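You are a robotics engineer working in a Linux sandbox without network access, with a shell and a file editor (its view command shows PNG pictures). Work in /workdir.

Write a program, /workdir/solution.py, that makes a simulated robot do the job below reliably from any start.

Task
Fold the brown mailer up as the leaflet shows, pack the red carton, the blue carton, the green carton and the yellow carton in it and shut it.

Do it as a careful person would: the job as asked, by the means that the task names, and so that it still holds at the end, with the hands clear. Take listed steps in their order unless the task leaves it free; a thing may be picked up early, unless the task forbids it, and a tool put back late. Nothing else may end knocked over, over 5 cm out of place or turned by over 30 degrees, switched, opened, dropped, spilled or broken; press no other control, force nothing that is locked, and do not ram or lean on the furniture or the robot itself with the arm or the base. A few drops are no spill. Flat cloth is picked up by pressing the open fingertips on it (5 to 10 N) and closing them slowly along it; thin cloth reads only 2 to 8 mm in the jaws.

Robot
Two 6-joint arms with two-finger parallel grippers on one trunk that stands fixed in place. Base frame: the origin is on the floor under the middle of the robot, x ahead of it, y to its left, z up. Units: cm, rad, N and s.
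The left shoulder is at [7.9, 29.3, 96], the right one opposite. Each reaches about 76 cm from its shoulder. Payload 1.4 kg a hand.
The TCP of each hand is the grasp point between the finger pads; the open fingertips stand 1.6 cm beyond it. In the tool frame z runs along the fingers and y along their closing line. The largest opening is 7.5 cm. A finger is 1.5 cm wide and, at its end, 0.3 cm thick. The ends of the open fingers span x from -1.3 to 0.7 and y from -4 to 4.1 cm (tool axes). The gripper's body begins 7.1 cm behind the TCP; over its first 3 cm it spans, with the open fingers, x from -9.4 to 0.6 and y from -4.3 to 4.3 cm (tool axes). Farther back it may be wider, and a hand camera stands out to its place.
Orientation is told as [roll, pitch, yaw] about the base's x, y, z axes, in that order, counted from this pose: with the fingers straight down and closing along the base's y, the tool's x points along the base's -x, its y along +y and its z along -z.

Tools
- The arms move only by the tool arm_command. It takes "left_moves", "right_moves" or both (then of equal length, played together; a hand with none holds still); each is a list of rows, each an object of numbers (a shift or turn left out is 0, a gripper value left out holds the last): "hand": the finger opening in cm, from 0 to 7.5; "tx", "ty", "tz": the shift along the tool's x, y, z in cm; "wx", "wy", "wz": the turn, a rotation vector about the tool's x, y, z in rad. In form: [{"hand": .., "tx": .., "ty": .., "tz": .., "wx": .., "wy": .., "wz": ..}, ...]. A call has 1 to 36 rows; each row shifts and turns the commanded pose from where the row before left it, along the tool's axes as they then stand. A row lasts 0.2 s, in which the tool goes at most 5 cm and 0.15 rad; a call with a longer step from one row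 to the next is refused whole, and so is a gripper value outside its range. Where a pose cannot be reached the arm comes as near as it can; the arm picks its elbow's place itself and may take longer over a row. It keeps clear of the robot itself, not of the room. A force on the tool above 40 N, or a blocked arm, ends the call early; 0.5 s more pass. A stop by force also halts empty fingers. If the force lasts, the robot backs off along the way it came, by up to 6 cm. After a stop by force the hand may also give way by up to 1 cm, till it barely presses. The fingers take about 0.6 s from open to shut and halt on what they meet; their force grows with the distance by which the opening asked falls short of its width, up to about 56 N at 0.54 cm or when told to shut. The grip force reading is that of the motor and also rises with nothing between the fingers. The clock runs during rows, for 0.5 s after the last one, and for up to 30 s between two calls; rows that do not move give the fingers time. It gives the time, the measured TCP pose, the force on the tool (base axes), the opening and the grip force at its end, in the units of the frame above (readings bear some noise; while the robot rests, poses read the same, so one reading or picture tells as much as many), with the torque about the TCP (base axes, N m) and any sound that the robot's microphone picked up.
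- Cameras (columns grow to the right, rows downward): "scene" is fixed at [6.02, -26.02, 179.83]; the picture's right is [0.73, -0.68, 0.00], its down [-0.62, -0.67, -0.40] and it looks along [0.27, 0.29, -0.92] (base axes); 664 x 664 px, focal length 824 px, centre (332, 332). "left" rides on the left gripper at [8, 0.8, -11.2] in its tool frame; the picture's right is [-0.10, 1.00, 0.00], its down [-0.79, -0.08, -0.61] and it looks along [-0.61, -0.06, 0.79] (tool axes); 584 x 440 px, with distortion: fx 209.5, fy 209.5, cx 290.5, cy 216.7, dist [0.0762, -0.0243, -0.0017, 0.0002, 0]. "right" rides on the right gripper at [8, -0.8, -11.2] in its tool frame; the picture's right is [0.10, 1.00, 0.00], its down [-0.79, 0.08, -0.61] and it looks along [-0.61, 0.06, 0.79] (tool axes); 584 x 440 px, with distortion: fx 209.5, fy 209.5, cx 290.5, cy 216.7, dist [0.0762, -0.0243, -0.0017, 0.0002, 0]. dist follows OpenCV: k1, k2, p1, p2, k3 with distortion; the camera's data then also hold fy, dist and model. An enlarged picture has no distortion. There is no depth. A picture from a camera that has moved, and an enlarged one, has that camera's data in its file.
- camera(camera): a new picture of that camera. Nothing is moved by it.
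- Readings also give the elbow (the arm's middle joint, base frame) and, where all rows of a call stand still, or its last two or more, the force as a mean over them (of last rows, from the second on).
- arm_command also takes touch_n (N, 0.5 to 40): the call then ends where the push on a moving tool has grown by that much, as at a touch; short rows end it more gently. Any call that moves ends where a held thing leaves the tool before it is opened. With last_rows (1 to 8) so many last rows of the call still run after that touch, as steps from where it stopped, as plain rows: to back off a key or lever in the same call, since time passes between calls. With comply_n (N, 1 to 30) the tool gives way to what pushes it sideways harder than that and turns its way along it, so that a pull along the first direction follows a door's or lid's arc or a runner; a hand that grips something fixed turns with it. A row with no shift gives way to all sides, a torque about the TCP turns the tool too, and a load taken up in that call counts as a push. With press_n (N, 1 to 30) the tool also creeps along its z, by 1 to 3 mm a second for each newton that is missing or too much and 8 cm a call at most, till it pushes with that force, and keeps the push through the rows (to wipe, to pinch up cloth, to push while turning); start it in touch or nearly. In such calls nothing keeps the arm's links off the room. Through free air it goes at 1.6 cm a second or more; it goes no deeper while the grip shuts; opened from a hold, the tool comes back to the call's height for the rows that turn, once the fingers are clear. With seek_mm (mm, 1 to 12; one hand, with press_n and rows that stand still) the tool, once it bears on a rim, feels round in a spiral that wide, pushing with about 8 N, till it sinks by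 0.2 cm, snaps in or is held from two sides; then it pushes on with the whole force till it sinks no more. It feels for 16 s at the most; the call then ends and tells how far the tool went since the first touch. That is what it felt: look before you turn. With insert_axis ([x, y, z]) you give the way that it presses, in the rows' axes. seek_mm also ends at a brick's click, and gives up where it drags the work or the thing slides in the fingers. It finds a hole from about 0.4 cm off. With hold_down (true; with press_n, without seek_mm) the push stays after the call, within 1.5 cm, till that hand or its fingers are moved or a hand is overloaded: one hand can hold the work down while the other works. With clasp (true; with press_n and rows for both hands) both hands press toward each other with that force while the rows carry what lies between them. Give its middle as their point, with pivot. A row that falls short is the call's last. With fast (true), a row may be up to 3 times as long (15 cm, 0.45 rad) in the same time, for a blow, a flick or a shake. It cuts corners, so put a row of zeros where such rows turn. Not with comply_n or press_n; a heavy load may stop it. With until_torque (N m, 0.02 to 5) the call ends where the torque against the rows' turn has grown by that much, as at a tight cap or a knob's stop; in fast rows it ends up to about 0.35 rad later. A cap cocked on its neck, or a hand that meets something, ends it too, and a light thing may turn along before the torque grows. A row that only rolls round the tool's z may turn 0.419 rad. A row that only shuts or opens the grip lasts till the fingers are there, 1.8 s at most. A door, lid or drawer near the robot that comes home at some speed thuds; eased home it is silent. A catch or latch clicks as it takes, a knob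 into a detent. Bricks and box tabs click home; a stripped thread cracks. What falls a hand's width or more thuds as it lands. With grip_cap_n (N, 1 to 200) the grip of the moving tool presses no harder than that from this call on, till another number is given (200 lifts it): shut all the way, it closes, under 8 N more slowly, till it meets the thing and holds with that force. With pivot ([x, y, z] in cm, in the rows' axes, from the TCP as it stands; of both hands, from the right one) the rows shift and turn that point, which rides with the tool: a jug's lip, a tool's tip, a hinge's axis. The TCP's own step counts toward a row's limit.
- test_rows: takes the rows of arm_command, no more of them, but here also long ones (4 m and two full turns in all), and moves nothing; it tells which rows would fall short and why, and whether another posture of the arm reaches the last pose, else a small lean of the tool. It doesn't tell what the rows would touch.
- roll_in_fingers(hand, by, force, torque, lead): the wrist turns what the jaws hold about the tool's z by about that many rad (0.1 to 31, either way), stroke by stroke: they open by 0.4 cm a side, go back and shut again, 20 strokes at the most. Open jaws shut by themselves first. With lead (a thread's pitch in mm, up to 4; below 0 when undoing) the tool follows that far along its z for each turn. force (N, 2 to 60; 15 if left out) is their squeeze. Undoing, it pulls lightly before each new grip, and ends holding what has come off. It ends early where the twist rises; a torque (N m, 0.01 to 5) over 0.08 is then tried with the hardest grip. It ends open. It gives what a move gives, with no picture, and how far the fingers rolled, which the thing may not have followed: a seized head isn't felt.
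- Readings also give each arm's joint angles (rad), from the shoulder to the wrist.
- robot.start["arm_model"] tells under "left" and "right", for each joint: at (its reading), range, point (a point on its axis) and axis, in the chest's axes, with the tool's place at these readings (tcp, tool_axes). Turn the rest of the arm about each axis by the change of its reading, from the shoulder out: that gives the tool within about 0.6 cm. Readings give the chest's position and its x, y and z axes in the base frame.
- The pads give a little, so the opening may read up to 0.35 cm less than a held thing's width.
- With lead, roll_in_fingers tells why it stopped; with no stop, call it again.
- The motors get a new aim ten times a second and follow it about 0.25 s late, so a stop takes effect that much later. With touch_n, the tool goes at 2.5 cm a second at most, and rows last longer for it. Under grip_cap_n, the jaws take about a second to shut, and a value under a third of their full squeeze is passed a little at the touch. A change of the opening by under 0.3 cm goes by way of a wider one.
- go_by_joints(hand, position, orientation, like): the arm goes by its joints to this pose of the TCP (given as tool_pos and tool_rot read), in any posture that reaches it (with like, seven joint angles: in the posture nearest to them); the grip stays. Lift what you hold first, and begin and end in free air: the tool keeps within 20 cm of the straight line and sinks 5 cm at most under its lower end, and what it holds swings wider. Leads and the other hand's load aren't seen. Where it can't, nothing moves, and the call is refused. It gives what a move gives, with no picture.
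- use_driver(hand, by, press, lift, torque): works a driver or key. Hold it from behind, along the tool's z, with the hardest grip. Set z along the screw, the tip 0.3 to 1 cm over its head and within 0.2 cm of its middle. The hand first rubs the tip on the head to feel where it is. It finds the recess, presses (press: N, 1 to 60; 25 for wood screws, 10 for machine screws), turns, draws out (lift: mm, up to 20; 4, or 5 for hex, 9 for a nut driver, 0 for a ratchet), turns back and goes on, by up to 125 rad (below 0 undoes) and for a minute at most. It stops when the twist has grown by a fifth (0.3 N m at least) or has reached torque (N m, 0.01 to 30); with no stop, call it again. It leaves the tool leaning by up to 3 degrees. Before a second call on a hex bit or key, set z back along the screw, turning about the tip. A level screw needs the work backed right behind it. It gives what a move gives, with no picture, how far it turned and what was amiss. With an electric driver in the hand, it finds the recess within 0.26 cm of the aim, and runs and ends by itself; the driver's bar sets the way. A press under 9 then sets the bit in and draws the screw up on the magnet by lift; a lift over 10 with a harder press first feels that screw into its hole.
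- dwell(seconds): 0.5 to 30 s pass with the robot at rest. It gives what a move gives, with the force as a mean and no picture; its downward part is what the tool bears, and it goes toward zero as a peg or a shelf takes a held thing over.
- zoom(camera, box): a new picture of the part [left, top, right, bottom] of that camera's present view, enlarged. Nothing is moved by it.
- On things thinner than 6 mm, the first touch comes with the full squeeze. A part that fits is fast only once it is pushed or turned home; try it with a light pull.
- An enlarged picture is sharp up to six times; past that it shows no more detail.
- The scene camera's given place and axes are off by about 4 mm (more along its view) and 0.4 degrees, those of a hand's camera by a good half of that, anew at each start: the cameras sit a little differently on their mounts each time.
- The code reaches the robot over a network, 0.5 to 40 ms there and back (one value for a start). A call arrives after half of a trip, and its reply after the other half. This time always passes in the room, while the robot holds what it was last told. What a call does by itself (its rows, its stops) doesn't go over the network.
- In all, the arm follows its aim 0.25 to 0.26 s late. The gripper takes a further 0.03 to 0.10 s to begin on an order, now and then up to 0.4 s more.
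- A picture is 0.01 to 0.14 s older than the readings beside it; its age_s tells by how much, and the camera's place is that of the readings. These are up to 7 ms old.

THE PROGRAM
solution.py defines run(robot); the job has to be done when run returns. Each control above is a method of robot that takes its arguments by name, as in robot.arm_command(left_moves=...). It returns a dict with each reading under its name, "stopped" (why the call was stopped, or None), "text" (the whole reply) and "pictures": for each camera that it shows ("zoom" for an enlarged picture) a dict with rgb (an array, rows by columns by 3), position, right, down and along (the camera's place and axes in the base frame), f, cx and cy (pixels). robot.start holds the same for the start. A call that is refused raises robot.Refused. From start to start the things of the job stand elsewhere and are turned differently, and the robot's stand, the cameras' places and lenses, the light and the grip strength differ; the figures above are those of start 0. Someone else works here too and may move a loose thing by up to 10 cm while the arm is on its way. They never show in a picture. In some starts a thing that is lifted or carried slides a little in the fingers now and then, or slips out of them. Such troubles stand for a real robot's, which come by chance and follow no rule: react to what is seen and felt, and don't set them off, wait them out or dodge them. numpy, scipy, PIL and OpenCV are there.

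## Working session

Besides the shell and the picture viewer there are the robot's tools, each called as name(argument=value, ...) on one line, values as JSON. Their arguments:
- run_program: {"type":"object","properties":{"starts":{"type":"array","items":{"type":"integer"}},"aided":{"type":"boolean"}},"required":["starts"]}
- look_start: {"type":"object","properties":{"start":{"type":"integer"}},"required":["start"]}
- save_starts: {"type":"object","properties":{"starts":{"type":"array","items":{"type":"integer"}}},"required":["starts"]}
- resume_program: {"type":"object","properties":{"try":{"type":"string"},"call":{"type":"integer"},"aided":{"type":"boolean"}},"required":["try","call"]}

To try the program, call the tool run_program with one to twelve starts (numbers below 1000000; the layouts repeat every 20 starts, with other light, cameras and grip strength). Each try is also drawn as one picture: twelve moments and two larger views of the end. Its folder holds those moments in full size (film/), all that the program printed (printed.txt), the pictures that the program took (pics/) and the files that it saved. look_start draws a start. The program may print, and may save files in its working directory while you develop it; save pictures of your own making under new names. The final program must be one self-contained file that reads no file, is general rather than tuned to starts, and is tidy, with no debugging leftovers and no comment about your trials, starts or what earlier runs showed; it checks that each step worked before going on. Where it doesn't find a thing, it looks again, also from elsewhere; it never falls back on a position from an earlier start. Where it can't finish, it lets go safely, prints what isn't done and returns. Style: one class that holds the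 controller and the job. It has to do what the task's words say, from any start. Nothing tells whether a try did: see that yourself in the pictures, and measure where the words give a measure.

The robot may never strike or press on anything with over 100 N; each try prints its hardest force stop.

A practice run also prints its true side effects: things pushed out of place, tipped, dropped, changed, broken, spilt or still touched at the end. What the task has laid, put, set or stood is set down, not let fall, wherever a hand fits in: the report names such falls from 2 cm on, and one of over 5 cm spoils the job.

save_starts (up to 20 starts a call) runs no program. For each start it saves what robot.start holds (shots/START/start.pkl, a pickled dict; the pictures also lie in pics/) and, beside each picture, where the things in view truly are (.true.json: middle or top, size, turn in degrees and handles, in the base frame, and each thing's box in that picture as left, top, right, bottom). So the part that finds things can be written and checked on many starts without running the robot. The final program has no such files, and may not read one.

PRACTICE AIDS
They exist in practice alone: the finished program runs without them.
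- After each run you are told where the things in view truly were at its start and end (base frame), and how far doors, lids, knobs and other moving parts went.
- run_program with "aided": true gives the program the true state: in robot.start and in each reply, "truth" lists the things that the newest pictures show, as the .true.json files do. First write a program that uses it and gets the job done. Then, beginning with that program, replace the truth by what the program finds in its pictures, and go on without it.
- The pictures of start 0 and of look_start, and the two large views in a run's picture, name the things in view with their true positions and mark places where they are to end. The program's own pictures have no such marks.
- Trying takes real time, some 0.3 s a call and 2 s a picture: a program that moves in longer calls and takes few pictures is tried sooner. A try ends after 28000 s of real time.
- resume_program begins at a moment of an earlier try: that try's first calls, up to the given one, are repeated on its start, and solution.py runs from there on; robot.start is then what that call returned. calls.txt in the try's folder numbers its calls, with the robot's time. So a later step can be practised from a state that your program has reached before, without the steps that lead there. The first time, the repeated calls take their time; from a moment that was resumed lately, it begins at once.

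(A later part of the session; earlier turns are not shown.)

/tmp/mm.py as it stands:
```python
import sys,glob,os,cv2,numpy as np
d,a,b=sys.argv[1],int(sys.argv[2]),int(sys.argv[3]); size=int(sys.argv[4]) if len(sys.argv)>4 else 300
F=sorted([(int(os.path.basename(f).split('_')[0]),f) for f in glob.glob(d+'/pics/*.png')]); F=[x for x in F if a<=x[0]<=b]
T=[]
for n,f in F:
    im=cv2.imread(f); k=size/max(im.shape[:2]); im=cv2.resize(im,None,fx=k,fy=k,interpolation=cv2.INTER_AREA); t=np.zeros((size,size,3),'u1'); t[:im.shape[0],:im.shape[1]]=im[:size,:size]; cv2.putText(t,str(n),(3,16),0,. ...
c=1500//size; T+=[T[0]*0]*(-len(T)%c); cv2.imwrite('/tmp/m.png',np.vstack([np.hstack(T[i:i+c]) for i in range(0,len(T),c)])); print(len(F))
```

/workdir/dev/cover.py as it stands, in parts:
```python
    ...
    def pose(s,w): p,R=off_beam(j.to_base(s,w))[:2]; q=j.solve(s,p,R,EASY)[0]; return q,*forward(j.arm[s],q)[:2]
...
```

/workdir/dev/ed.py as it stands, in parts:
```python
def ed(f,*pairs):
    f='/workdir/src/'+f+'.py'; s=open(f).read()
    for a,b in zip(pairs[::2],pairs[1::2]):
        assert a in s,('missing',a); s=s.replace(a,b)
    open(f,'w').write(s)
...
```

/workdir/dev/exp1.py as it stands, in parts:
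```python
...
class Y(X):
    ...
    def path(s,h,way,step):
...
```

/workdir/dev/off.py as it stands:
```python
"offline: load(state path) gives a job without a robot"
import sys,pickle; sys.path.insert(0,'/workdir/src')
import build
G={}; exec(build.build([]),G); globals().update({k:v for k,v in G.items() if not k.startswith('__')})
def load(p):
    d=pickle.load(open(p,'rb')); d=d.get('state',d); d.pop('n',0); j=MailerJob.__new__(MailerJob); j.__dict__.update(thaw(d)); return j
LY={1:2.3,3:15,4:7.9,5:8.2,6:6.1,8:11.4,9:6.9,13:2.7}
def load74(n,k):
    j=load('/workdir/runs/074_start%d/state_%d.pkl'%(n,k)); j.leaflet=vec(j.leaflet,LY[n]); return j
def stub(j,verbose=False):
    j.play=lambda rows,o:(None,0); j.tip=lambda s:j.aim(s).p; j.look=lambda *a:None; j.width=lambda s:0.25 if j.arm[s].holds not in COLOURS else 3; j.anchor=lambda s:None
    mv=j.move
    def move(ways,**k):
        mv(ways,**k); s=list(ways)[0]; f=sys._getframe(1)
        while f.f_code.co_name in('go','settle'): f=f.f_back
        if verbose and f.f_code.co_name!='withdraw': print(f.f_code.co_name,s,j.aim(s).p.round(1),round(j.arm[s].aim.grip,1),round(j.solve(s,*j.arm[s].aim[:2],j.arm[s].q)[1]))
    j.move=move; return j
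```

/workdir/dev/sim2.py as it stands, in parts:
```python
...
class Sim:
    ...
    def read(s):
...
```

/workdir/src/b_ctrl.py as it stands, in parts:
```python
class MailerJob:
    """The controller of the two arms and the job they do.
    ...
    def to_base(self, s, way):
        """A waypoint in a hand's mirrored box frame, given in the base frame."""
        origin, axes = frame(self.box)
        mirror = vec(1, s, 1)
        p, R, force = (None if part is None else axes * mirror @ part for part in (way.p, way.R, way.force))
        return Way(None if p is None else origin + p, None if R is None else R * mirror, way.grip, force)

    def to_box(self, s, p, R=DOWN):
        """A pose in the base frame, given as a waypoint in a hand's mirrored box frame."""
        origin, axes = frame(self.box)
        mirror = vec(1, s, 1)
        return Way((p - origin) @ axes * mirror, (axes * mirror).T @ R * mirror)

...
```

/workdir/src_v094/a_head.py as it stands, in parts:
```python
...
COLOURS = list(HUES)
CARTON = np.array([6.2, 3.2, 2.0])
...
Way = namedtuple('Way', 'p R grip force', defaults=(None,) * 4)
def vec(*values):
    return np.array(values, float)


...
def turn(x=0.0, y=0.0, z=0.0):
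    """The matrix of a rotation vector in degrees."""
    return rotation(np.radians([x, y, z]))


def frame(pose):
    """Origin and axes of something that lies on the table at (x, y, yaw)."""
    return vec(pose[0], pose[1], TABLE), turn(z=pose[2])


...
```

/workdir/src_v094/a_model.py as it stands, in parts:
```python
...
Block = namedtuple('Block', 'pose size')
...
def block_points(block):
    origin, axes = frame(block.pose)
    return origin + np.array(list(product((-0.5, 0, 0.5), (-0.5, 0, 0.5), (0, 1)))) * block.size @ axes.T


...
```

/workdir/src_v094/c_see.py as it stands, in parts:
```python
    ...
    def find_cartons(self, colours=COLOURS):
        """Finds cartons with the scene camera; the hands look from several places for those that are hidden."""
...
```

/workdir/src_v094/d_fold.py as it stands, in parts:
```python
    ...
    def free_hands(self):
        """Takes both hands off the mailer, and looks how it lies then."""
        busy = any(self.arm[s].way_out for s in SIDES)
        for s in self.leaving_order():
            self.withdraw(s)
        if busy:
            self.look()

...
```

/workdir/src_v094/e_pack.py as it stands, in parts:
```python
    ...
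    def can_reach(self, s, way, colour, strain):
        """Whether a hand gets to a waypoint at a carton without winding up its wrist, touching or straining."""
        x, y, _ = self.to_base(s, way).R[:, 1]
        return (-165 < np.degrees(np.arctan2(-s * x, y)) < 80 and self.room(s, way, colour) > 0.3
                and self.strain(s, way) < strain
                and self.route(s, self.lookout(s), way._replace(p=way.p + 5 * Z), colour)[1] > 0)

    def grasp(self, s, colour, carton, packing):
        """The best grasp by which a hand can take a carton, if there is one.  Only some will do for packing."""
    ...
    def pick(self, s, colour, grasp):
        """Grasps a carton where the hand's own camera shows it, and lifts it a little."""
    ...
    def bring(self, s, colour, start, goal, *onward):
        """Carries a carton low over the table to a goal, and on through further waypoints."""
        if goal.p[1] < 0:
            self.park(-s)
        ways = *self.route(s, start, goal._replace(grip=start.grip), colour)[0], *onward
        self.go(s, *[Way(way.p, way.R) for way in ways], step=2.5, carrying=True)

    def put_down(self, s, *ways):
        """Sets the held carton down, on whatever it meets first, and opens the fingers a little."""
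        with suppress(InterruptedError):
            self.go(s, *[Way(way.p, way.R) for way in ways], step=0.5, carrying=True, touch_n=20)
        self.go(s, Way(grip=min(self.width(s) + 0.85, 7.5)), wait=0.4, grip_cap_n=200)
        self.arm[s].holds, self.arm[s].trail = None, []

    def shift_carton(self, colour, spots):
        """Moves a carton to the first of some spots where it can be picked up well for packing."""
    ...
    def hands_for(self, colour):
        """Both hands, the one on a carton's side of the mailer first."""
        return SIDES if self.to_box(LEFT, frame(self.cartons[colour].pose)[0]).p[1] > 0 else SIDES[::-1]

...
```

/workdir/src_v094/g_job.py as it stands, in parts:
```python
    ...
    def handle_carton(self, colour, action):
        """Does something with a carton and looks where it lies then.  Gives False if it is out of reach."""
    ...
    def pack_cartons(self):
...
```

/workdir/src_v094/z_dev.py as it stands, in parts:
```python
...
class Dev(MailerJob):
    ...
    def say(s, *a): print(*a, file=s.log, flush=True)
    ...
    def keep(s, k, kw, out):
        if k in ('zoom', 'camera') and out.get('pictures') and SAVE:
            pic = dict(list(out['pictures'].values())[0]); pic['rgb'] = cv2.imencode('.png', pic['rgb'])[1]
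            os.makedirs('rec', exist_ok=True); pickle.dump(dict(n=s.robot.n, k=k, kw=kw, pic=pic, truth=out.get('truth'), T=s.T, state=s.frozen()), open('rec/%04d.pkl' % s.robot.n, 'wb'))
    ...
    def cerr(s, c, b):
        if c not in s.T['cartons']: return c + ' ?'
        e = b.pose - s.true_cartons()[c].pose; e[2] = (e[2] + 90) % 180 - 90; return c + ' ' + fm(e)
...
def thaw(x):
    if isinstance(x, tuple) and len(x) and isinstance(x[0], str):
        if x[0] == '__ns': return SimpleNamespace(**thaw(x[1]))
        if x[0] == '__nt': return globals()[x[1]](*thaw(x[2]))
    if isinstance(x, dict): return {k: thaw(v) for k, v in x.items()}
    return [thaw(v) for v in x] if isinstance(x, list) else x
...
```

```bash
cd /workdir; ls runs/094_start274/pics | grep png | sort -n | tail -75 | tr '\n' ' ' | sed 's/_zoom.png//g'; python3 /tmp/mm.py runs/094_start274 545 800 187; cat src/f_lid.py | sed -n '/def lower_lid/,$p'
```

```text
465 466 469 473 474 485 486 487 488 491 495 496 504 505 506 507 510 514 515 524 525 526 527 530 535 536 544 545 546 547 548 549 550 551 552 558 559 576 577 582 583 584 590 591 606 607 613 614 615 621 622 635 636 641 642 643 647 648 656 657 658 686 687 690 691 692 700 701 702 713 714 715 725 726 727 48
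    def lower_lid(self, s):
        """Creases the lid's hinge by bearing down on its far edge, so that the box does not slide."""
        def on_edge(lid):
            return self.astride(lid, np.interp(lid, [10, 50], [102, 76]), (9.2, 2.3), -1.6 / sin(max(lid, 15)) * Z)
        if np.linalg.norm((self.box - self.work)[:2]) > 2:
            self.hold_front(-s)
        self.free_hands()
        place, rest = self.box, self.fold['lid']
        p, R, _, _ = on_edge(rest)
        self.approach(s, Way(vec(p[0], 16, p[2] + 6), R, 3.9), Way(p + 4.5 * Z))
        self.go(s, Way(p, force=-3 * Z), on_edge(rest), step=0.5)
        self.fold.update({'back': 90, 'lid': 22, 'tuck': 100})
        self.arm[s].way_out = [Way(vec(-1, -1.5, 19), grip=5), Way(vec(0, 16, 19))]
        self.go(s, on_edge(rest / 2 + 11), on_edge(22), step=0.6)
        self.look()
        if np.linalg.norm((self.box - place)[:2]) > 1.8:
            raise InterruptedError('the box slides instead')
        self.fold.update({'back': 90, 'lid': 31, 'tuck': 65})
        self.go(s, *map(on_edge, (32, 42, 52)), step=0.6, wait=3)

    def tuck_in(self, s):
        """Brings the lid down between two fingertips, one of which bends the tuck in behind the front wall.

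        The lid is first pressed until it resists, or it would yield in place of the tuck.
        The other hand backs the box meanwhile.
        """
        def on_both(lid, tuck, radius):
            _, along, inside = self.lid_frame(lid)
            push, spring = np.clip((tuck - 58) / 12, 0, 4.2), min(0.45 * (lid - rest), 15.5)
            force = arc(0, inside, -along, push, tuck) + (spring - push * (3.1 + LID * cos(tuck))) / 6.5 * inside
            return self.astride(lid, tuck, (6.5, radius), force)

        def on_lid_alone(lid, u, z, force):
            return pads(vec(u, -1.5, z), self.on_lid(lid), stance(inward=25)[:, 2], -force * Z)
        self.free_hands()
        behind, backing = 8.5 + 15 * cos(min(self.fold['back'], 90)), vec(HALF_U + 0.85, 0, 2.2)
        self.approach(-s, Way(vec(behind, 17, 10), stance(inward=58), 0), Way(vec(behind, 0, 2.2)))
        self.go(-s, Way(backing), step=0.8)
        rest, bent, trim = min(self.fold['back'] + self.fold['lid'] - 90, 52), self.fold['tuck'], np.zeros(3)
        self.fold['back'] = 90
        start = on_both(rest, bent, 3.2)
        start = swung(start, start.p - start.grip / 2 * start.R[:, 1], turn(y=-20))
        self.approach(s, Way(vec(start.p[0], 16, start.p[2] + 6), start.R, start.grip), Way(start.p + 5 * Z))
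        self.go(s, Way(start.p), step=1.2)
        for lid, tuck, radius in ((40, bent, 3.6), (48, bent + 4, 3.8), (48, 82, 3.8), (48, 94, 3.8), (48, 103, 3.7),
                                  (50, 109, 3.5), (55, 110, 3.1), (61, 110, 2.8), (67, 109, 2.8)):
            way = on_both(max(lid, rest), tuck, radius)
            self.arm[s].holds, self.arm[s].way_out = 'tuck', [Way(way.p + 9 * Z, grip=7.5), Way(way.p + vec(0, 18, 10))]
            for _ in range(3):
                self.move({s: [way._replace(force=way.force + trim)],
                           -s: [Way(backing, force=-max(way.force[0] + trim[0] - 1.5, 0) * U)]}, step=0.6)
                miss = (way.p - self.tip(s)) * (U + Z) + max(self.tip(-s)[0] - backing[0], 0) * U
                trim = np.clip(trim + 1.8 * miss, -2.5, 2.5)
                if np.linalg.norm(miss) < 0.2:
                    break
        self.move({s: [on_lid_alone(73, -5.6, 6.8, 2.5)], -s: [Way(backing, force=0 * Z)]}, step=0.3)
        self.go(s, on_lid_alone(79, -6.8, 7.5, 3), on_lid_alone(88, -7, 7.5, 4), step=0.6, wait=3)
        self.fold.update({'lid': 88, 'tuck': 90})

    def press_lid(self, s):
        """Presses the tucked-in lid home."""
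        self.free_hands()
        R = stance(inward=10)
        self.approach(s, Way(vec(-2, 16, 16), R, 0), Way(vec(-2, -1.5, 14)))
        self.go(s, Way(self.on_lid(62, 8)), step=1.5)
        self.go(s, Way(self.on_lid(90, 8), force=-3 * Z), Way(force=-8 * Z), step=0.6, wait=5)
        self.fold.update({'lid': 90, 'tuck': 90})
```

View /tmp/m.png

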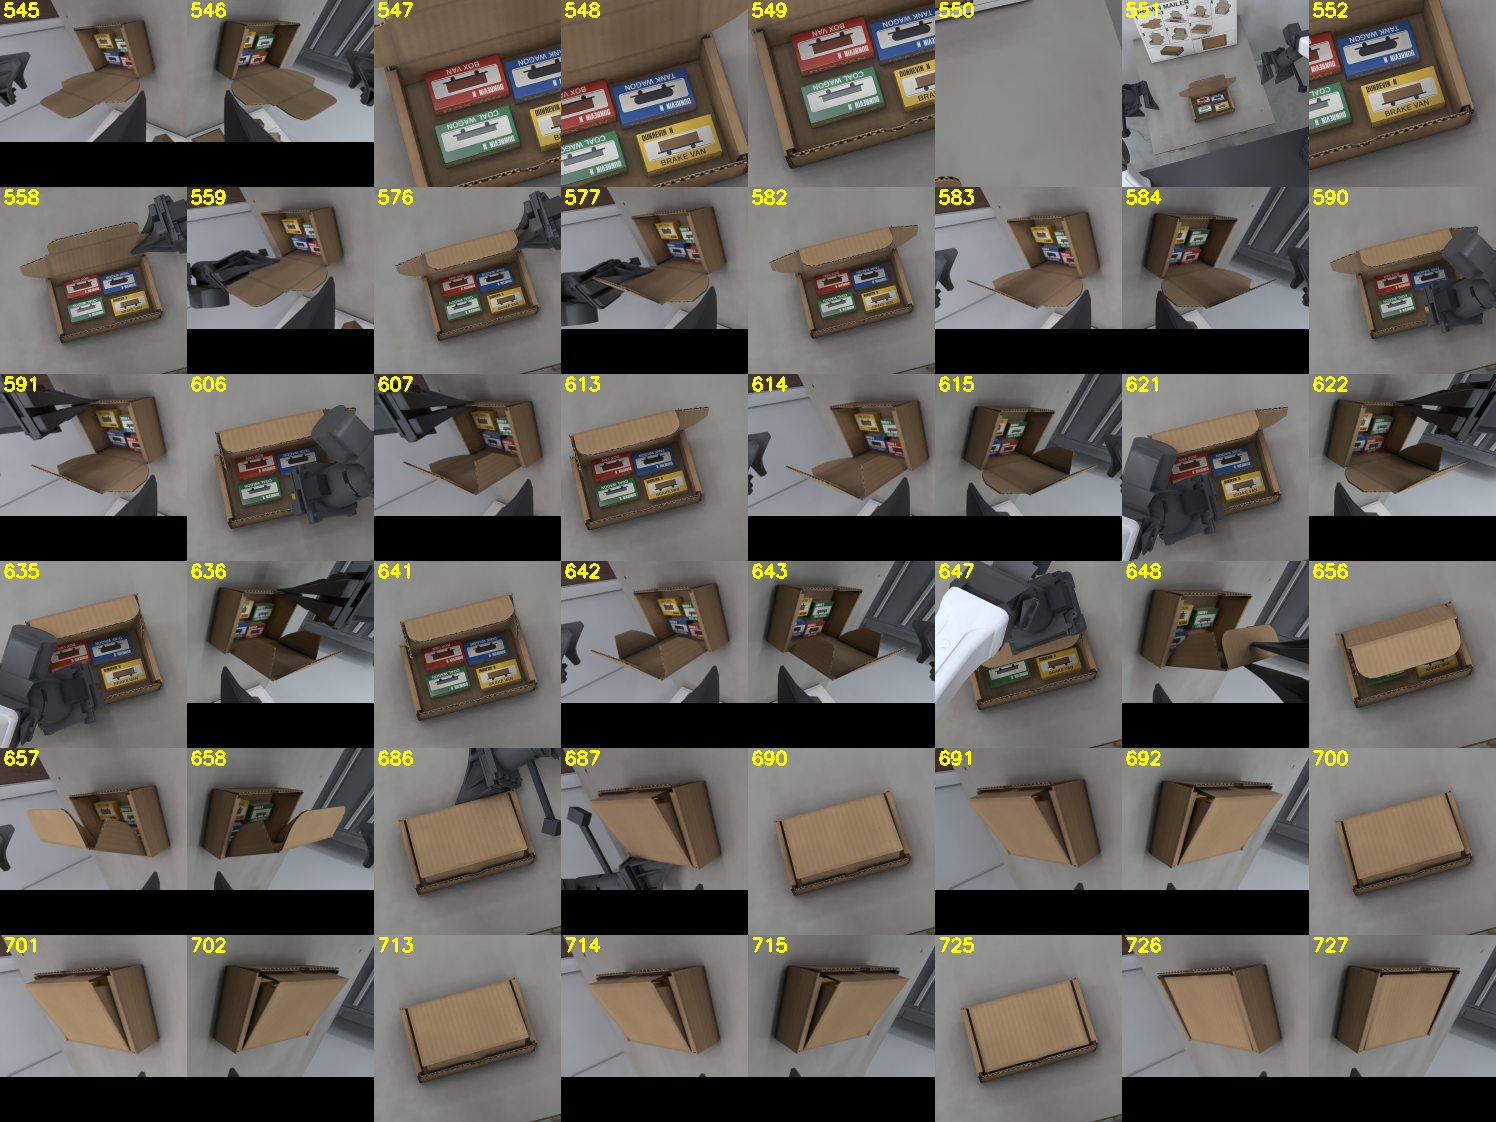

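```bash
cd /workdir; cat src/build.py | head -40; cat > dev/inside.py <<'E'
from off import *
import glob
E=[]
for f in sorted(glob.glob('/workdir/runs/0[89]*/state_7.pkl')):
    j=load(f)
    if 'box' not in j.T: continue
    o,R=frame(j.T['box'])
    for c,b in j.cartons.items():
        t=j.T['cartons'][c]; tb=Block(vec(*t['centre'][:2],t['yaw']),CARTON)
        te=np.abs(((block_points(tb)-o)@R)[:,1]).max(); me=np.abs(j.to_box(1,block_points(b)).p[:,1]).max()
        if te<9: E.append((me-te,te,me,f.split('/')[3],c))
e=np.array([x[0] for x in E]); print(len(e),e.mean().round(2),e.std().round(2),np.percentile(e,[1,5,50,95,99]).round(2))
for x in E:
    if abs(x[0])>.45: print('%.2f true %.2f meas %.2f'%x[:3],*x[3:])
E
cd dev; python3 inside.py; grep -h "MARK [67]" ../runs/092_start{250,138,143}/log.txt | cut -c1-60
```

```text
"""build.py [final | key=value ...]  (state=path embeds a saved state; x=file appends a file)"""
import sys,base64,pickle
def build(args):
    src=''.join(open('/workdir/src/'+f+'.py').read() for f in 'a_head a_model a_see b_ctrl c_see d_fold e_pack f_lid g_job'.split())
    if 'final' in args: return src
    src+=open('/workdir/src/z_dev.py').read()
    for a in args:
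        k,v=a.split('=',1)
        src+='STATE=%r\n'%base64.b64encode(pickle.dumps(pickle.load(open(v,'rb'))['state']) if '/rec/' in v else open(v,'rb').read()).decode() if k=='state' else open(v).read() if k=='x' else a+'\n'
    return src
if __name__=='__main__': s=build(sys.argv[1:]); compile(s,'s','exec'); open('/workdir/solution.py','w').write(s)
160 0.59 0.99 [-1.15 -0.37  0.4   2.72  3.77]
0.67 true 6.83 meas 7.49 085_start116 yellow
0.76 true 6.63 meas 7.39 085_start124 blue
1.43 true 6.60 meas 8.03 085_start124 green
0.99 true 6.50 meas 7.49 085_start124 yellow
0.59 true 6.92 meas 7.51 085_start138 blue
0.61 true 6.10 meas 6.71 085_start143 red
0.49 true 6.80 meas 7.29 085_start143 blue
2.10 true 6.23 meas 8.33 085_start143 green
0.91 true 7.25 meas 8.16 085_start143 yellow
1.13 true 6.65 meas 7.78 085_start144 red
0.54 true 6.73 meas 7.27 085_start144 blue
2.44 true 6.55 meas 9.00 085_start144 green
0.97 true 6.40 meas 7.37 085_start144 yellow
0.46 true 6.61 meas 7.07 085_start149 red
0.65 true 6.59 meas 7.24 085_start149 blue
2.72 true 6.65 meas 9.37 085_start149 green
1.73 true 6.46 meas 8.19 085_start157 blue
1.49 true 6.95 meas 8.44 085_start157 green
-2.92 true 6.17 meas 3.25 085_start157 yellow
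0.56 true 6.63 meas 7.19 085_start40 green
1.38 true 6.60 meas 7.98 085_start52 blue
0.54 true 6.70 meas 7.24 085_start52 green
0.93 true 6.65 meas 7.59 085_start52 yellow
1.18 true 6.21 meas 7.39 085_start80 red
3.34 true 6.45 meas 9.79 085_start80 blue
2.81 true 6.40 meas 9.22 085_start80 green
1.74 true 6.64 meas 8.39 085_start80 yellow
2.72 true 6.59 meas 9.31 085_start91 red
1.33 true 6.16 meas 7.49 085_start91 blue
4.09 true 6.53 meas 10.62 085_start91 green
2.96 true 6.25 meas 9.21 085_start99 red
0.78 true 6.57 meas 7.35 085_start99 blue
3.55 true 6.34 meas 9.89 085_start99 green
0.79 true 6.81 meas 7.59 085_start99 yellow
0.51 true 6.45 meas 6.96 086_start160 green
1.59 true 6.60 meas 8.19 086_start161 yellow
0.46 true 6.29 meas 6.74 086_start162 red
0.45 true 6.81 meas 7.26 086_start162 green
0.49 true 6.82 meas 7.31 086_start162 yellow
0.82 true 6.27 meas 7.09 086_start163 red
2.27 true 6.10 meas 8.37 086_start163 green
0.75 true 6.51 meas 7.26 086_start163 yellow
0.46 true 6.16 meas 6.62 086_start166 red
0.61 true 6.98 meas 7.59 086_start166 green
0.49 true 6.29 meas 6.77 086_start168 red
0.55 true 6.60 meas 7.15 086_start170 red
0.67 true 6.83 meas 7.50 086_start170 blue
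0.69 true 6.50 meas 7.19 086_start170 green
0.63 true 6.60 meas 7.23 086_start170 yellow
0.51 true 6.29 meas 6.80 086_start172 red
0.55 true 6.50 meas 7.06 086_start172 blue
-0.71 true 6.94 meas 6.23 086_start172 green
0.66 true 6.64 meas 7.30 086_start173 red
0.63 true 6.49 meas 7.12 086_start173 green
-1.01 true 5.94 meas 4.93 091_start138 red
1.26 true 6.58 meas 7.84 091_start138 blue
-1.34 true 6.42 meas 5.08 091_start138 green
0.52 true 5.93 meas 6.45 091_start143 red
2.13 true 6.88 meas 9.02 091_start143 blue
2.13 true 5.70 meas 7.83 091_start143 green
0.68 true 6.75 meas 7.44 091_start143 yellow
0.51 true 6.23 meas 6.73 091_start160 green
1.32 true 6.50 meas 7.82 091_start250 red
1.85 true 6.11 meas 7.96 091_start250 green
1.48 true 6.33 meas 7.81 091_start91 red
2.48 true 6.16 meas 8.64 091_start91 blue
1.48 true 6.52 meas 8.00 091_start91 green
0.56 true 6.01 meas 6.57 091_start91 yellow
2.97 true 6.65 meas 9.62 092_start143 blue
2.00 true 6.90 meas 8.90 092_start143 green
0.83 true 5.96 meas 6.78 092_start143 yellow
0.49 true 6.29 meas 6.77 092_start160 green
2.02 true 6.20 meas 8.22 092_start250 green
0.67 true 6.30 meas 6.97 092_start250 yellow
2.00 true 6.44 meas 8.45 092_start91 red
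2.05 true 5.98 meas 8.04 092_start91 blue
4.16 true 6.26 meas 10.41 092_start91 green
1.83 true 6.29 meas 8.12 092_start91 yellow
== MARK 6 call 377 t 571.6 box 37.3,2.3,0.2/0 F=88 B=86 Lfe=
== MARK 7 call 509 t 726.2 box 36.9,2.2,0.2/0 F=85 B=86 Lfe=
== MARK 6 call 357 t 550.5 box 36.7,-8.3,-0.3/0 F=88 B=87 Lf
== MARK 7 call 469 t 690.0 box 36.2,-8.2,0.7/0 F=84 B=87 Lfe
== MARK 6 call 381 t 583.7 box 37.2,7.2,-0.4/0 F=87 B=87 Lid
== MARK 7 call 528 t 732.1 box 37.0,7.5,4.6/0 F=85 B=87 Lfe=
```

```bash
cd /workdir; python3 - <<'E'
import sys; sys.path.insert(0,'dev')
from ed import ed
ed('e_pack',"np.copysign(0.75, v)","np.copysign(0.55, v)")
ed('z_dev',"s.__dict__.update(thaw(d)); s.robot = tap","s.__dict__.update(thaw(d)); s.robot = tap; s.close_up = {}")
E
cat > dev/x_behind.py <<'E'
def pc(s):
    c='green'; keep=MailerJob.grasp
    Dev.grasp=lambda s,h,col,car,p: True if p else keep(s,h,col,car,p)
    ok=s.shift_carton(c,[s.to_base(1,Way(vec(u,0,0))).p[:2] for u in (10.5,11,11.5,12,12.5,13)]); Dev.grasp=keep
    s.free_hands(); s.say('STAGED',ok); s.find_cartons(); s.say('FOUND', s.cerr(c,s.cartons[c]))
    s.cartons[c]=s.cartons[c]._replace(pose=s.cartons[c].pose+vec(1.8,1.5,20))
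    s.say('TRY', s.handle_carton(c,s.fetch)); s.say('AFTER', s.cerr(c,s.cartons[c]))
    MailerJob.pack_cartons(s)
Dev.pack_cartons=pc
E
python3 src/build.py TRUTH=False GUARD=False FIRST=6 LAST=7 state=runs/092_start138/state_6.pkl x=dev/x_behind.py
```

```text
(no output)
```

resume_program(try="092_start138", call=357, aided=true)

```text
start 138: the program ran to its end; ended at 704 s after 137 calls; force stops 0; side effects: none; picture: runs/095_start138/film.png
truly, at the start (base frame, cm): brown mailer middle [33.4, -9.3, 74.1], turned -99.0 degrees; red carton middle [45.1, 9.4, 75.0], turned -80.0 degrees; brown mailer inside top [33.8, -9.4, 74.3], turned -99.0 degrees; blue carton middle [41.1, -29.3, 75.0], turned 29.0 degrees; green carton middle [53.5, 6.1, 75.0], turned 137.0 degrees; yellow carton middle [51.9, -29.0, 75.0], turned -134.0 degrees; brown mailer right inner wall middle [30.7, -26.8, 74.1], turned to -0.0 degrees (shut 90.0, open 0.0); brown mailer right wall top middle [31.1, -23.8, 74.1], turned to -0.0 degrees (shut 90.0, open 0.0); brown mailer right outer wall middle [31.6, -20.8, 74.1], turned to -0.0 degrees (shut 90.0, open 0.0); brown mailer right back ear middle [39.4, -21.1, 74.1], turned to 0.0 degrees (shut 90.0, open 0.0); brown mailer right front ear middle [24.1, -18.7, 74.1], turned to -0.0 degrees (shut 90.0, open 0.0); brown mailer right lid wing middle [47.4, -21.4, 74.1], turned to 0.0 degrees (shut 90.0, open 0.0); brown mailer back wall middle [41.3, -10.6, 74.1], turned to -0.0 degrees (shut 90.0, open 0.0); brown mailer front wall middle [25.7, -8.1, 74.1], turned to 0.0 degrees (shut 90.0, open 0.0); brown mailer lid middle [48.9, -11.8, 74.1], turned to -0.0 degrees (shut 90.0, open 0.0); brown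 mailer tuck flap middle [56.2, -12.9, 74.1], turned to -0.0 degrees (shut 90.0, open 0.0)
truly, at the end (base frame, cm): brown mailer middle [36.2, -8.4, 74.1], turned -90.0 degrees; red carton middle [39.6, -5.5, 75.3], turned -90.0 degrees; brown mailer inside top [36.6, -8.4, 74.3], turned -90.0 degrees; blue carton middle [39.5, -11.7, 75.3], turned 92.0 degrees; green carton middle [35.1, -5.3, 75.3], turned 92.0 degrees; yellow carton middle [35.0, -11.9, 75.3], turned -92.0 degrees; brown mailer right lid wing middle [42.1, -18.1, 84.7], turned to 0.3 degrees (shut 90.0, open 0.0); brown mailer left lid wing middle [42.0, 1.3, 84.7], turned to 0.3 degrees (shut 90.0, open 0.0); brown mailer right wall top middle [36.2, -16.9, 79.7], turned to 80.1 degrees (shut 90.0, open 0.0); brown mailer left wall top middle [36.1, 0.1, 79.7], turned to 80.7 degrees (shut 90.0, open 0.0); brown mailer right outer wall middle [36.2, -17.3, 76.9], turned to 89.5 degrees (shut 90.0, open 0.0); brown mailer left outer wall middle [36.1, 0.4, 76.9], turned to 89.5 degrees (shut 90.0, open 0.0); brown mailer right inner wall middle [36.2, -16.6, 77.1], turned to 99.0 degrees (shut 90.0, open 0.0); brown mailer right back ear middle [39.3, -16.9, 76.9], turned to 89.4 degrees (shut 90.0, open 0.0); brown mailer right front ear middle [33.0, -16.9, 77.0], turned to 89.4 degrees (shut 90.0, open 0.0); brown mailer left back ear middle [39.2, 0.1, 76.9], turned to 89.4 degrees (shut 90.0, open 0.0)
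truly, parts that move: brown mailer right inner wall turns from 90 (shut) to 0 (open) degrees: -0 at the start, -0 to 110 on the way, 99 at the end; brown mailer right wall top turns from 90 (shut) to 0 (open) degrees: -0 at the start, -0 to 98.4 on the way, 80.1 at the end; brown mailer right outer wall turns from 90 (shut) to 0 (open) degrees: -0 at the start, -0 to 90.5 on the way, 89.5 at the end; brown mailer right back ear turns from 90 (shut) to 0 (open) degrees: 0 at the start, -6.5 to 142.8 on the way, 89.4 at the end; brown mailer right front ear turns from 90 (shut) to 0 (open) degrees: -0 at the start, -30.4 to 150.1 on the way, 89.4 at the end; brown mailer right lid wing turns from 90 (shut) to 0 (open) degrees: 0 at the start, 0 to 0.4 on the way, 0.3 at the end; brown mailer back wall turns from 90 (shut) to 0 (open) degrees: -0 at the start, -0 to 150.7 on the way, 86.6 at the end; brown mailer front wall turns from 90 (shut) to 0 (open) degrees: 0 at the start, 0 to 149.2 on the way, 84.3 at the end
```

```bash
cd /workdir; d=$(ls -d runs/* | tail -1); echo $d; grep -E "STAGED|FOUND|AFTER|TRY|moving|cartons|!!|FAIL|END|Not done|see .* green|Error" $d/log.txt | cut -c1-150
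```

```text
runs/095_start138
STAGED False
  see scene 0.10 green 0.0,-0.0,-0.8 
  cartons red 12.0,17.1/81 blue 6.3,-22.6/20 green 16.9,14.5/136 yellow 15.3,-20.4/46
FOUND green 0.0,-0.0,-0.8
  see left 0.25 green 0.2,0.1,-1.8 
moving the green carton: the hand does not see the green carton clearly
  see scene 0.10 green 0.0,-0.0,-0.7 
  cartons red 12.1,17.1/81 blue 6.3,-22.6/20 green 16.9,14.5/137 yellow 15.3,-20.4/46
TRY True
AFTER green 0.0,-0.0,-0.7
  see scene 0.10 green 0.0,-0.0,-0.7 
  cartons red 12.1,17.1/81 blue 6.3,-22.6/20 green 17.0,14.5/137 yellow 15.3,-20.4/46
  cartons red 0.2,16.2/141 blue 6.3,-22.5/20 green 17.0,14.5/137 yellow 15.3,-20.4/46
  cartons red 2.5,2.7/89 blue 6.3,-22.6/20 green 16.9,14.5/137 yellow 15.3,-20.5/46
  cartons red 2.5,2.7/89 blue 2.4,-3.5/91 green 16.9,14.5/137 yellow 15.3,-20.4/46
  see left 0.05 green -0.1,0.2,0.2 
  see scene 0.15 green 0.2,-0.3,-2.5 
  cartons red 2.8,2.6/88 blue 2.5,-3.7/89 green -0.7,2.7/89 yellow 15.0,-20.9/44
  cartons red 3.0,2.7/89 blue 2.9,-3.5/90 green -0.5,2.8/90 yellow -0.9,-3.8/87
END box 36.3,-8.3,-0.3/0 F=84 B=87 Lfe=89 Lbe=89 Lo=90 Lt=81 Li=98 Rfe=89 Rbe=89 Ro=90 Rt=80 Ri=99
```

```bash
cd /workdir/dev; cat > /tmp/st.py <<'E'
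import sys; sys.path.insert(0,'/workdir/dev')
from off import *
for c in COLOURS:
  for u in (10,11,12,13):
    for v in (-2,0,2):
        j=load('/workdir/runs/092_start138/state_6.pkl'); keep=j.grasp
        j.grasp=lambda h,col,car,p: True if p else keep(h,col,car,p); j.bring=j.pick=j.put_down=lambda *a:None
        if j.shift_carton(c,[j.to_base(1,Way(vec(u,v,0))).p[:2]]): print(c,u,v,round(j.cartons[c].pose[2]%180),end=' | ')
E
python3 /tmp/st.py
```

```text
(no output)
```

```bash
cd /workdir; cat > dev/x_behind.py <<'E'
def staging(s):
    for u,v,c,yaw in product((10.5,11.4,12.5),(0,2),COLOURS,(104,80,130,50,160,20)):
        h=s.hands_for(c)[0]; car=s.cartons[c]; there=Block(vec(*s.to_base(h,Way(vec(u,v,0))).p[:2],yaw),CARTON); place=s.grasp(h,c,there,False)
        for k in (0,180) if place else ():
            g=Way(s.to_box(h,frame(car.pose)[0]).p+place.p[2]*Z, turn(z=h*(car.pose[2]-yaw)+k)@place.R, place.grip)
            if s.can_reach(h,g,c,3): return h,c,g,place,there
def pc(s):
    h,c,g,place,there=staging(s)
    s.bring(h,c,s.pick(h,c,g),place._replace(p=place.p+3*Z)); s.arm[h].way_out=[Way(place.p+7*Z)]; s.put_down(h,place._replace(p=place.p+.1*Z)); s.cartons[c]=there
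    s.free_hands(); s.say('STAGED'); s.find_cartons(); s.say('FOUND', s.cerr(c,s.cartons[c]))
    s.cartons[c]=s.cartons[c]._replace(pose=s.cartons[c].pose+vec(1.5,1.2,14))
    s.say('TRY', s.handle_carton(c,s.fetch)); s.say('AFTER', s.cerr(c,s.cartons[c]))
    MailerJob.pack_cartons(s)
Dev.pack_cartons=pc
E
cd dev; python3 -c "
from off import *
exec(open('x_behind.py').read())
j=load('/workdir/runs/092_start138/state_6.pkl'); r=staging(j); print(r and (r[0],r[1],r[3].p,r[4].pose))"; cd ..; python3 src/build.py TRUTH=False GUARD=False FIRST=6 LAST=7 state=runs/092_start138/state_6.pkl x=dev/x_behind.py
```

```text
(1, 'red', array([11.4 , -0.  ,  1.11]), array([ 48.03,  -8.46, 104.  ]))
```

resume_program(try="092_start138", call=357, aided=true)

```text
start 138: the program ran to its end; ended at 595 s after 12 calls; force stops 0; side effects: none; picture: runs/096_start138/film.png
truly, at the start (base frame, cm): brown mailer middle [33.4, -9.3, 74.1], turned -99.0 degrees; red carton middle [45.1, 9.4, 75.0], turned -80.0 degrees; brown mailer inside top [33.8, -9.4, 74.3], turned -99.0 degrees; blue carton middle [41.1, -29.3, 75.0], turned 29.0 degrees; green carton middle [53.5, 6.1, 75.0], turned 137.0 degrees; yellow carton middle [51.9, -29.0, 75.0], turned -134.0 degrees; brown mailer right inner wall middle [30.7, -26.8, 74.1], turned to -0.0 degrees (shut 90.0, open 0.0); brown mailer right wall top middle [31.1, -23.8, 74.1], turned to -0.0 degrees (shut 90.0, open 0.0); brown mailer right outer wall middle [31.6, -20.8, 74.1], turned to -0.0 degrees (shut 90.0, open 0.0); brown mailer right back ear middle [39.4, -21.1, 74.1], turned to 0.0 degrees (shut 90.0, open 0.0); brown mailer right front ear middle [24.1, -18.7, 74.1], turned to -0.0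 degrees (shut 90.0, open 0.0); brown mailer right lid wing middle [47.4, -21.4, 74.1], turned to 0.0 degrees (shut 90.0, open 0.0); brown mailer back wall middle [41.3, -10.6, 74.1], turned to -0.0 degrees (shut 90.0, open 0.0); brown mailer front wall middle [25.7, -8.1, 74.1], turned to 0.0 degrees (shut 90.0, open 0.0); brown mailer lid middle [48.9, -11.8, 74.1], turned to -0.0 degrees (shut 90.0, open 0.0); brown mailer tuck flap middle [56.2, -12.9, 74.1], turned to -0.0 degrees (shut 90.0, open 0.0)
truly, at the end (base frame, cm): brown mailer middle [36.6, -8.4, 74.1], turned -90.0 degrees; red carton middle [48.8, 8.7, 75.0], turned -99.0 degrees; brown mailer inside top [37.0, -8.4, 74.3], turned -90.0 degrees; blue carton middle [42.8, -31.1, 75.0], turned 20.0 degrees; green carton middle [53.5, 6.0, 75.0], turned 137.0 degrees; yellow carton middle [51.9, -29.0, 75.0], turned -134.0 degrees; brown mailer left lid wing middle [42.5, 1.3, 84.7], turned to 0.3 degrees (shut 90.0, open 0.0); brown mailer left back ear middle [39.7, 0.1, 76.9], turned to 89.4 degrees (shut 90.0, open 0.0); brown mailer left wall top middle [36.6, 0.2, 79.7], turned to 80.4 degrees (shut 90.0, open 0.0); brown mailer left outer wall middle [36.6, 0.5, 76.9], turned to 89.5 degrees (shut 90.0, open 0.0); brown mailer left inner wall middle [36.6, -0.2, 77.1], turned to 98.7 degrees (shut 90.0, open 0.0); brown mailer left front ear middle [33.6, 0.2, 76.8], turned to 89.4 degrees (shut 90.0, open 0.0); brown mailer right lid wing middle [42.5, -18.1, 84.7], turned to 0.3 degrees (shut 90.0, open 0.0); brown mailer right wall top middle [36.6, -16.9, 79.7], turned to 80.0 degrees (shut 90.0, open 0.0); brown mailer lid middle [42.5, -8.4, 84.6], turned to -0.9 degrees (shut 90.0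, open 0.0); brown mailer back wall middle [41.9, -8.4, 76.9], turned to 86.6 degrees (shut 90.0, open 0.0)
truly, parts that move: brown mailer right inner wall turns from 90 (shut) to 0 (open) degrees: -0 at the start, -0 to 99.1 on the way, 99.1 at the end; brown mailer right wall top turns from 90 (shut) to 0 (open) degrees: -0 at the start, -0 to 80 on the way, 80 at the end; brown mailer right outer wall turns from 90 (shut) to 0 (open) degrees: -0 at the start, -0 to 89.5 on the way, 89.5 at the end; brown mailer right back ear turns from 90 (shut) to 0 (open) degrees: 0 at the start, 0 to 89.4 on the way, 89.4 at the end; brown mailer right front ear turns from 90 (shut) to 0 (open) degrees: -0 at the start, -0 to 89.4 on the way, 89.4 at the end; brown mailer right lid wing turns from 90 (shut) to 0 (open) degrees: 0 at the start, 0 to 0.3 on the way, 0.3 at the end; brown mailer back wall turns from 90 (shut) to 0 (open) degrees: -0 at the start, -0 to 86.6 on the way, 86.6 at the end; brown mailer front wall turns from 90 (shut) to 0 (open) degrees: 0 at the start, 0 to 88 on the way, 88 at the end
```

```bash
cd /workdir; d=$(ls -d runs/* | tail -1); echo $d; grep -E "STAGED|FOUND|AFTER|TRY|moving|cartons|!!|FAIL|END|Not done|see .* red|Error" $d/log.txt | cut -c1-130
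```

```text
runs/096_start138
  see left 0.02 red -0.2,-0.0,-0.5 
pack the cartons: the red carton is not where it was
FAILED               ~~~~~~~~~~~~~~~^^^^^^^^^^^^^^^^^^^^^^^^^^^
_pickle.PicklingError: Can't pickle <class '<run_path>.Block'>: import of module '<run_path>' failed
END box 36.7,-8.3,-0.3/0 F=88 B=87 Lfe=89 Lbe=89 Lo=90 Lt=80 Li=99 Rfe=89 Rbe=89 Ro=90 Rt=80 Ri=99
```

```bash
cd /workdir; python3 - <<'E'
import sys; sys.path.insert(0,'dev')
from ed import ed
ed('z_dev',"'stand_in', 'steps')}","'stand_in', 'steps', 'close_up')}")
E
sed -i 's/^    h,c,g,place,there=staging(s)/    s.free_hands(); s.find_cartons(); h,c,g,place,there=staging(s)/' dev/x_behind.py; python3 src/build.py TRUTH=False GUARD=False FIRST=6 LAST=7 state=runs/092_start138/state_6.pkl x=dev/x_behind.py
```

```text
(no output)
```

resume_program(try="092_start138", call=357, aided=true)

```text
start 138: the program ran to its end; ended at 916 s after 292 calls; force stops 1, the hardest at 47 N; side effects: none; picture: runs/097_start138/film.png
truly, at the start (base frame, cm): brown mailer middle [33.4, -9.3, 74.1], turned -99.0 degrees; red carton middle [45.1, 9.4, 75.0], turned -80.0 degrees; brown mailer inside top [33.8, -9.4, 74.3], turned -99.0 degrees; blue carton middle [41.1, -29.3, 75.0], turned 29.0 degrees; green carton middle [53.5, 6.1, 75.0], turned 137.0 degrees; yellow carton middle [51.9, -29.0, 75.0], turned -134.0 degrees; brown mailer right inner wall middle [30.7, -26.8, 74.1], turned to -0.0 degrees (shut 90.0, open 0.0); brown mailer right wall top middle [31.1, -23.8, 74.1], turned to -0.0 degrees (shut 90.0, open 0.0); brown mailer right outer wall middle [31.6, -20.8, 74.1], turned to -0.0 degrees (shut 90.0, open 0.0); brown mailer right back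 ear middle [39.4, -21.1, 74.1], turned to 0.0 degrees (shut 90.0, open 0.0); brown mailer right front ear middle [24.1, -18.7, 74.1], turned to -0.0 degrees (shut 90.0, open 0.0); brown mailer right lid wing middle [47.4, -21.4, 74.1], turned to 0.0 degrees (shut 90.0, open 0.0); brown mailer back wall middle [41.3, -10.6, 74.1], turned to -0.0 degrees (shut 90.0, open 0.0); brown mailer front wall middle [25.7, -8.1, 74.1], turned to 0.0 degrees (shut 90.0, open 0.0); brown mailer lid middle [48.9, -11.8, 74.1], turned to -0.0 degrees (shut 90.0, open 0.0); brown mailer tuck flap middle [56.2, -12.9, 74.1], turned to -0.0 degrees (shut 90.0, open 0.0)
truly, at the end (base frame, cm): brown mailer middle [31.7, -8.7, 74.1], turned -88.0 degrees; red carton middle [35.0, -8.2, 77.4], turned -5.0 degrees; brown mailer inside top [32.1, -8.7, 74.3], turned -88.0 degrees; blue carton middle [30.5, -5.7, 75.3], turned 95.0 degrees; green carton middle [35.2, -12.5, 75.3], turned 92.0 degrees; yellow carton middle [31.0, -11.9, 75.3], turned -84.0 degrees; brown mailer left lid wing middle [37.2, 1.2, 84.7], turned to 0.3 degrees (shut 90.0, open 0.0); brown mailer right lid wing middle [37.9, -18.2, 84.7], turned to 0.3 degrees (shut 90.0, open 0.0); brown mailer left wall top middle [31.4, -0.2, 79.7], turned to 80.6 degrees (shut 90.0, open 0.0); brown mailer right wall top middle [32.0, -17.3, 79.7], turned to 80.2 degrees (shut 90.0, open 0.0); brown mailer left outer wall middle [31.4, 0.1, 76.9], turned to 89.5 degrees (shut 90.0, open 0.0); brown mailer right outer wall middle [32.0, -17.6, 76.9], turned to 89.5 degrees (shut 90.0, open 0.0); brown mailer left back ear middle [34.5, -0.1, 76.9], turned to 89.4 degrees (shut 90.0, open 0.0); brown mailer left inner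 wall middle [31.4, -0.6, 77.1], turned to 98.5 degrees (shut 90.0, open 0.0); brown mailer right front ear middle [28.9, -17.4, 76.9], turned to 89.4 degrees (shut 90.0, open 0.0); brown mailer right inner wall middle [32.0, -16.9, 77.1], turned to 98.9 degrees (shut 90.0, open 0.0)
truly, parts that move: brown mailer right inner wall turns from 90 (shut) to 0 (open) degrees: -0 at the start, -0 to 99.1 on the way, 98.9 at the end; brown mailer right wall top turns from 90 (shut) to 0 (open) degrees: -0 at the start, -0 to 80.2 on the way, 80.2 at the end; brown mailer right outer wall turns from 90 (shut) to 0 (open) degrees: -0 at the start, -0 to 89.5 on the way, 89.5 at the end; brown mailer right back ear turns from 90 (shut) to 0 (open) degrees: 0 at the start, 0 to 89.4 on the way, 89.4 at the end; brown mailer right front ear turns from 90 (shut) to 0 (open) degrees: -0 at the start, -0 to 89.4 on the way, 89.4 at the end; brown mailer right lid wing turns from 90 (shut) to 0 (open) degrees: 0 at the start, 0 to 0.3 on the way, 0.3 at the end; brown mailer back wall turns from 90 (shut) to 0 (open) degrees: -0 at the start, -0 to 86.6 on the way, 86.6 at the end; brown mailer front wall turns from 90 (shut) to 0 (open) degrees: 0 at the start, 0 to 88.2 on the way, 86.6 at the end
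```

```bash
cd /workdir; d=$(ls -d runs/* | tail -1); echo $d; grep -E "STAGED|FOUND|AFTER|TRY|moving|cartons|!!|FAIL|END|Not done|see .* red|Error" $d/log.txt | cut -c1-130
```

```text
runs/097_start138
  see scene 0.40 red -0.1,-0.8,-1.3 
  see scene 0.40 red -0.1,-0.8,-1.2 
  see left 0.01 red -0.2,-0.1,-0.2 
  cartons red 12.0,17.1/81 blue 6.3,-22.6/20 green 16.8,14.4/138 yellow 15.4,-20.4/46
  !! stopped in row 4 (right hand): the force on the tool passed its limit at 47 N ; the commanded pose is now the measured one
pack the cartons: stopped in row 4 (right hand): the force on the tool passed its limit at 47 N (the readings are from after the s
  see scene 0.35 red -0.1,-0.7,-1.1 
  see scene 0.35 red -0.1,-0.7,-1.2 
  see left 0.01 red -0.2,0.1,-0.2 
  cartons red 12.0,17.3/81 blue 6.6,-22.4/20 green 16.9,14.3/139 yellow 15.4,-20.4/46
STAGED
  see scene 0.35 red -0.1,-0.7,-1.1 
  see scene 0.35 red -0.1,-0.7,-1.2 
  see left 0.01 red -0.1,0.0,-0.2 
  cartons red 8.9,21.1/95 blue 12.1,4.4/114 green 14.2,19.5/152 yellow 21.0,-14.6/60
FOUND blue -0.2,0.2,-0.5
TRY False
AFTER blue 1.3,1.4,13.5
  see scene 0.82 red -0.3,-2.0,-1.4 
  see scene 0.81 red -0.3,-2.0,-1.5 
  see left 0.01 red -0.1,0.1,-0.1 
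  cartons red 8.9,21.2/95 blue 12.1,4.3/114 green 14.2,19.5/152 yellow 21.0,-14.6/60
  see left 0.02 red -0.1,0.1,-0.1 
  see scene 0.02 red -0.1,-0.1,0.3 
  cartons red -3.1,15.7/66 blue 12.1,4.4/114 green 14.2,19.5/152 yellow 21.1,-14.6/60
  see left 0.02 red -0.1,0.1,0.4 
  see scene 0.02 red 0.1,-0.2,-0.4 
  cartons red 2.7,2.8/90 blue 12.1,4.3/114 green 14.2,19.5/152 yellow 21.1,-14.6/60
  see scene 0.02 red 0.1,-0.2,-0.8 
  cartons red 2.7,2.8/90 blue 16.0,1.1/101 green 21.7,15.6/137 yellow 20.1,-19.3/46
  cartons red 2.7,2.8/90 blue 16.0,1.1/101 green 21.7,15.6/137 yellow 20.1,-19.3/46
  cartons red 3.0,1.9/84 blue -0.8,2.4/88 green 23.2,12.9/132 yellow 18.2,-21.7/41
  cartons red 2.8,1.6/84 blue -1.0,2.1/88 green 2.0,-4.7/93 yellow 17.9,-22.2/40
  cartons red 3.0,2.0/87 blue -0.9,2.3/91 green 2.5,-4.3/96 yellow -0.7,-3.3/94
END box 31.8,-8.6,1.7/0 F=87 B=87 Lfe=89 Lbe=89 Lo=90 Lt=81 Li=98 Rfe=89 Rbe=89 Ro=90 Rt=80 Ri=99
```

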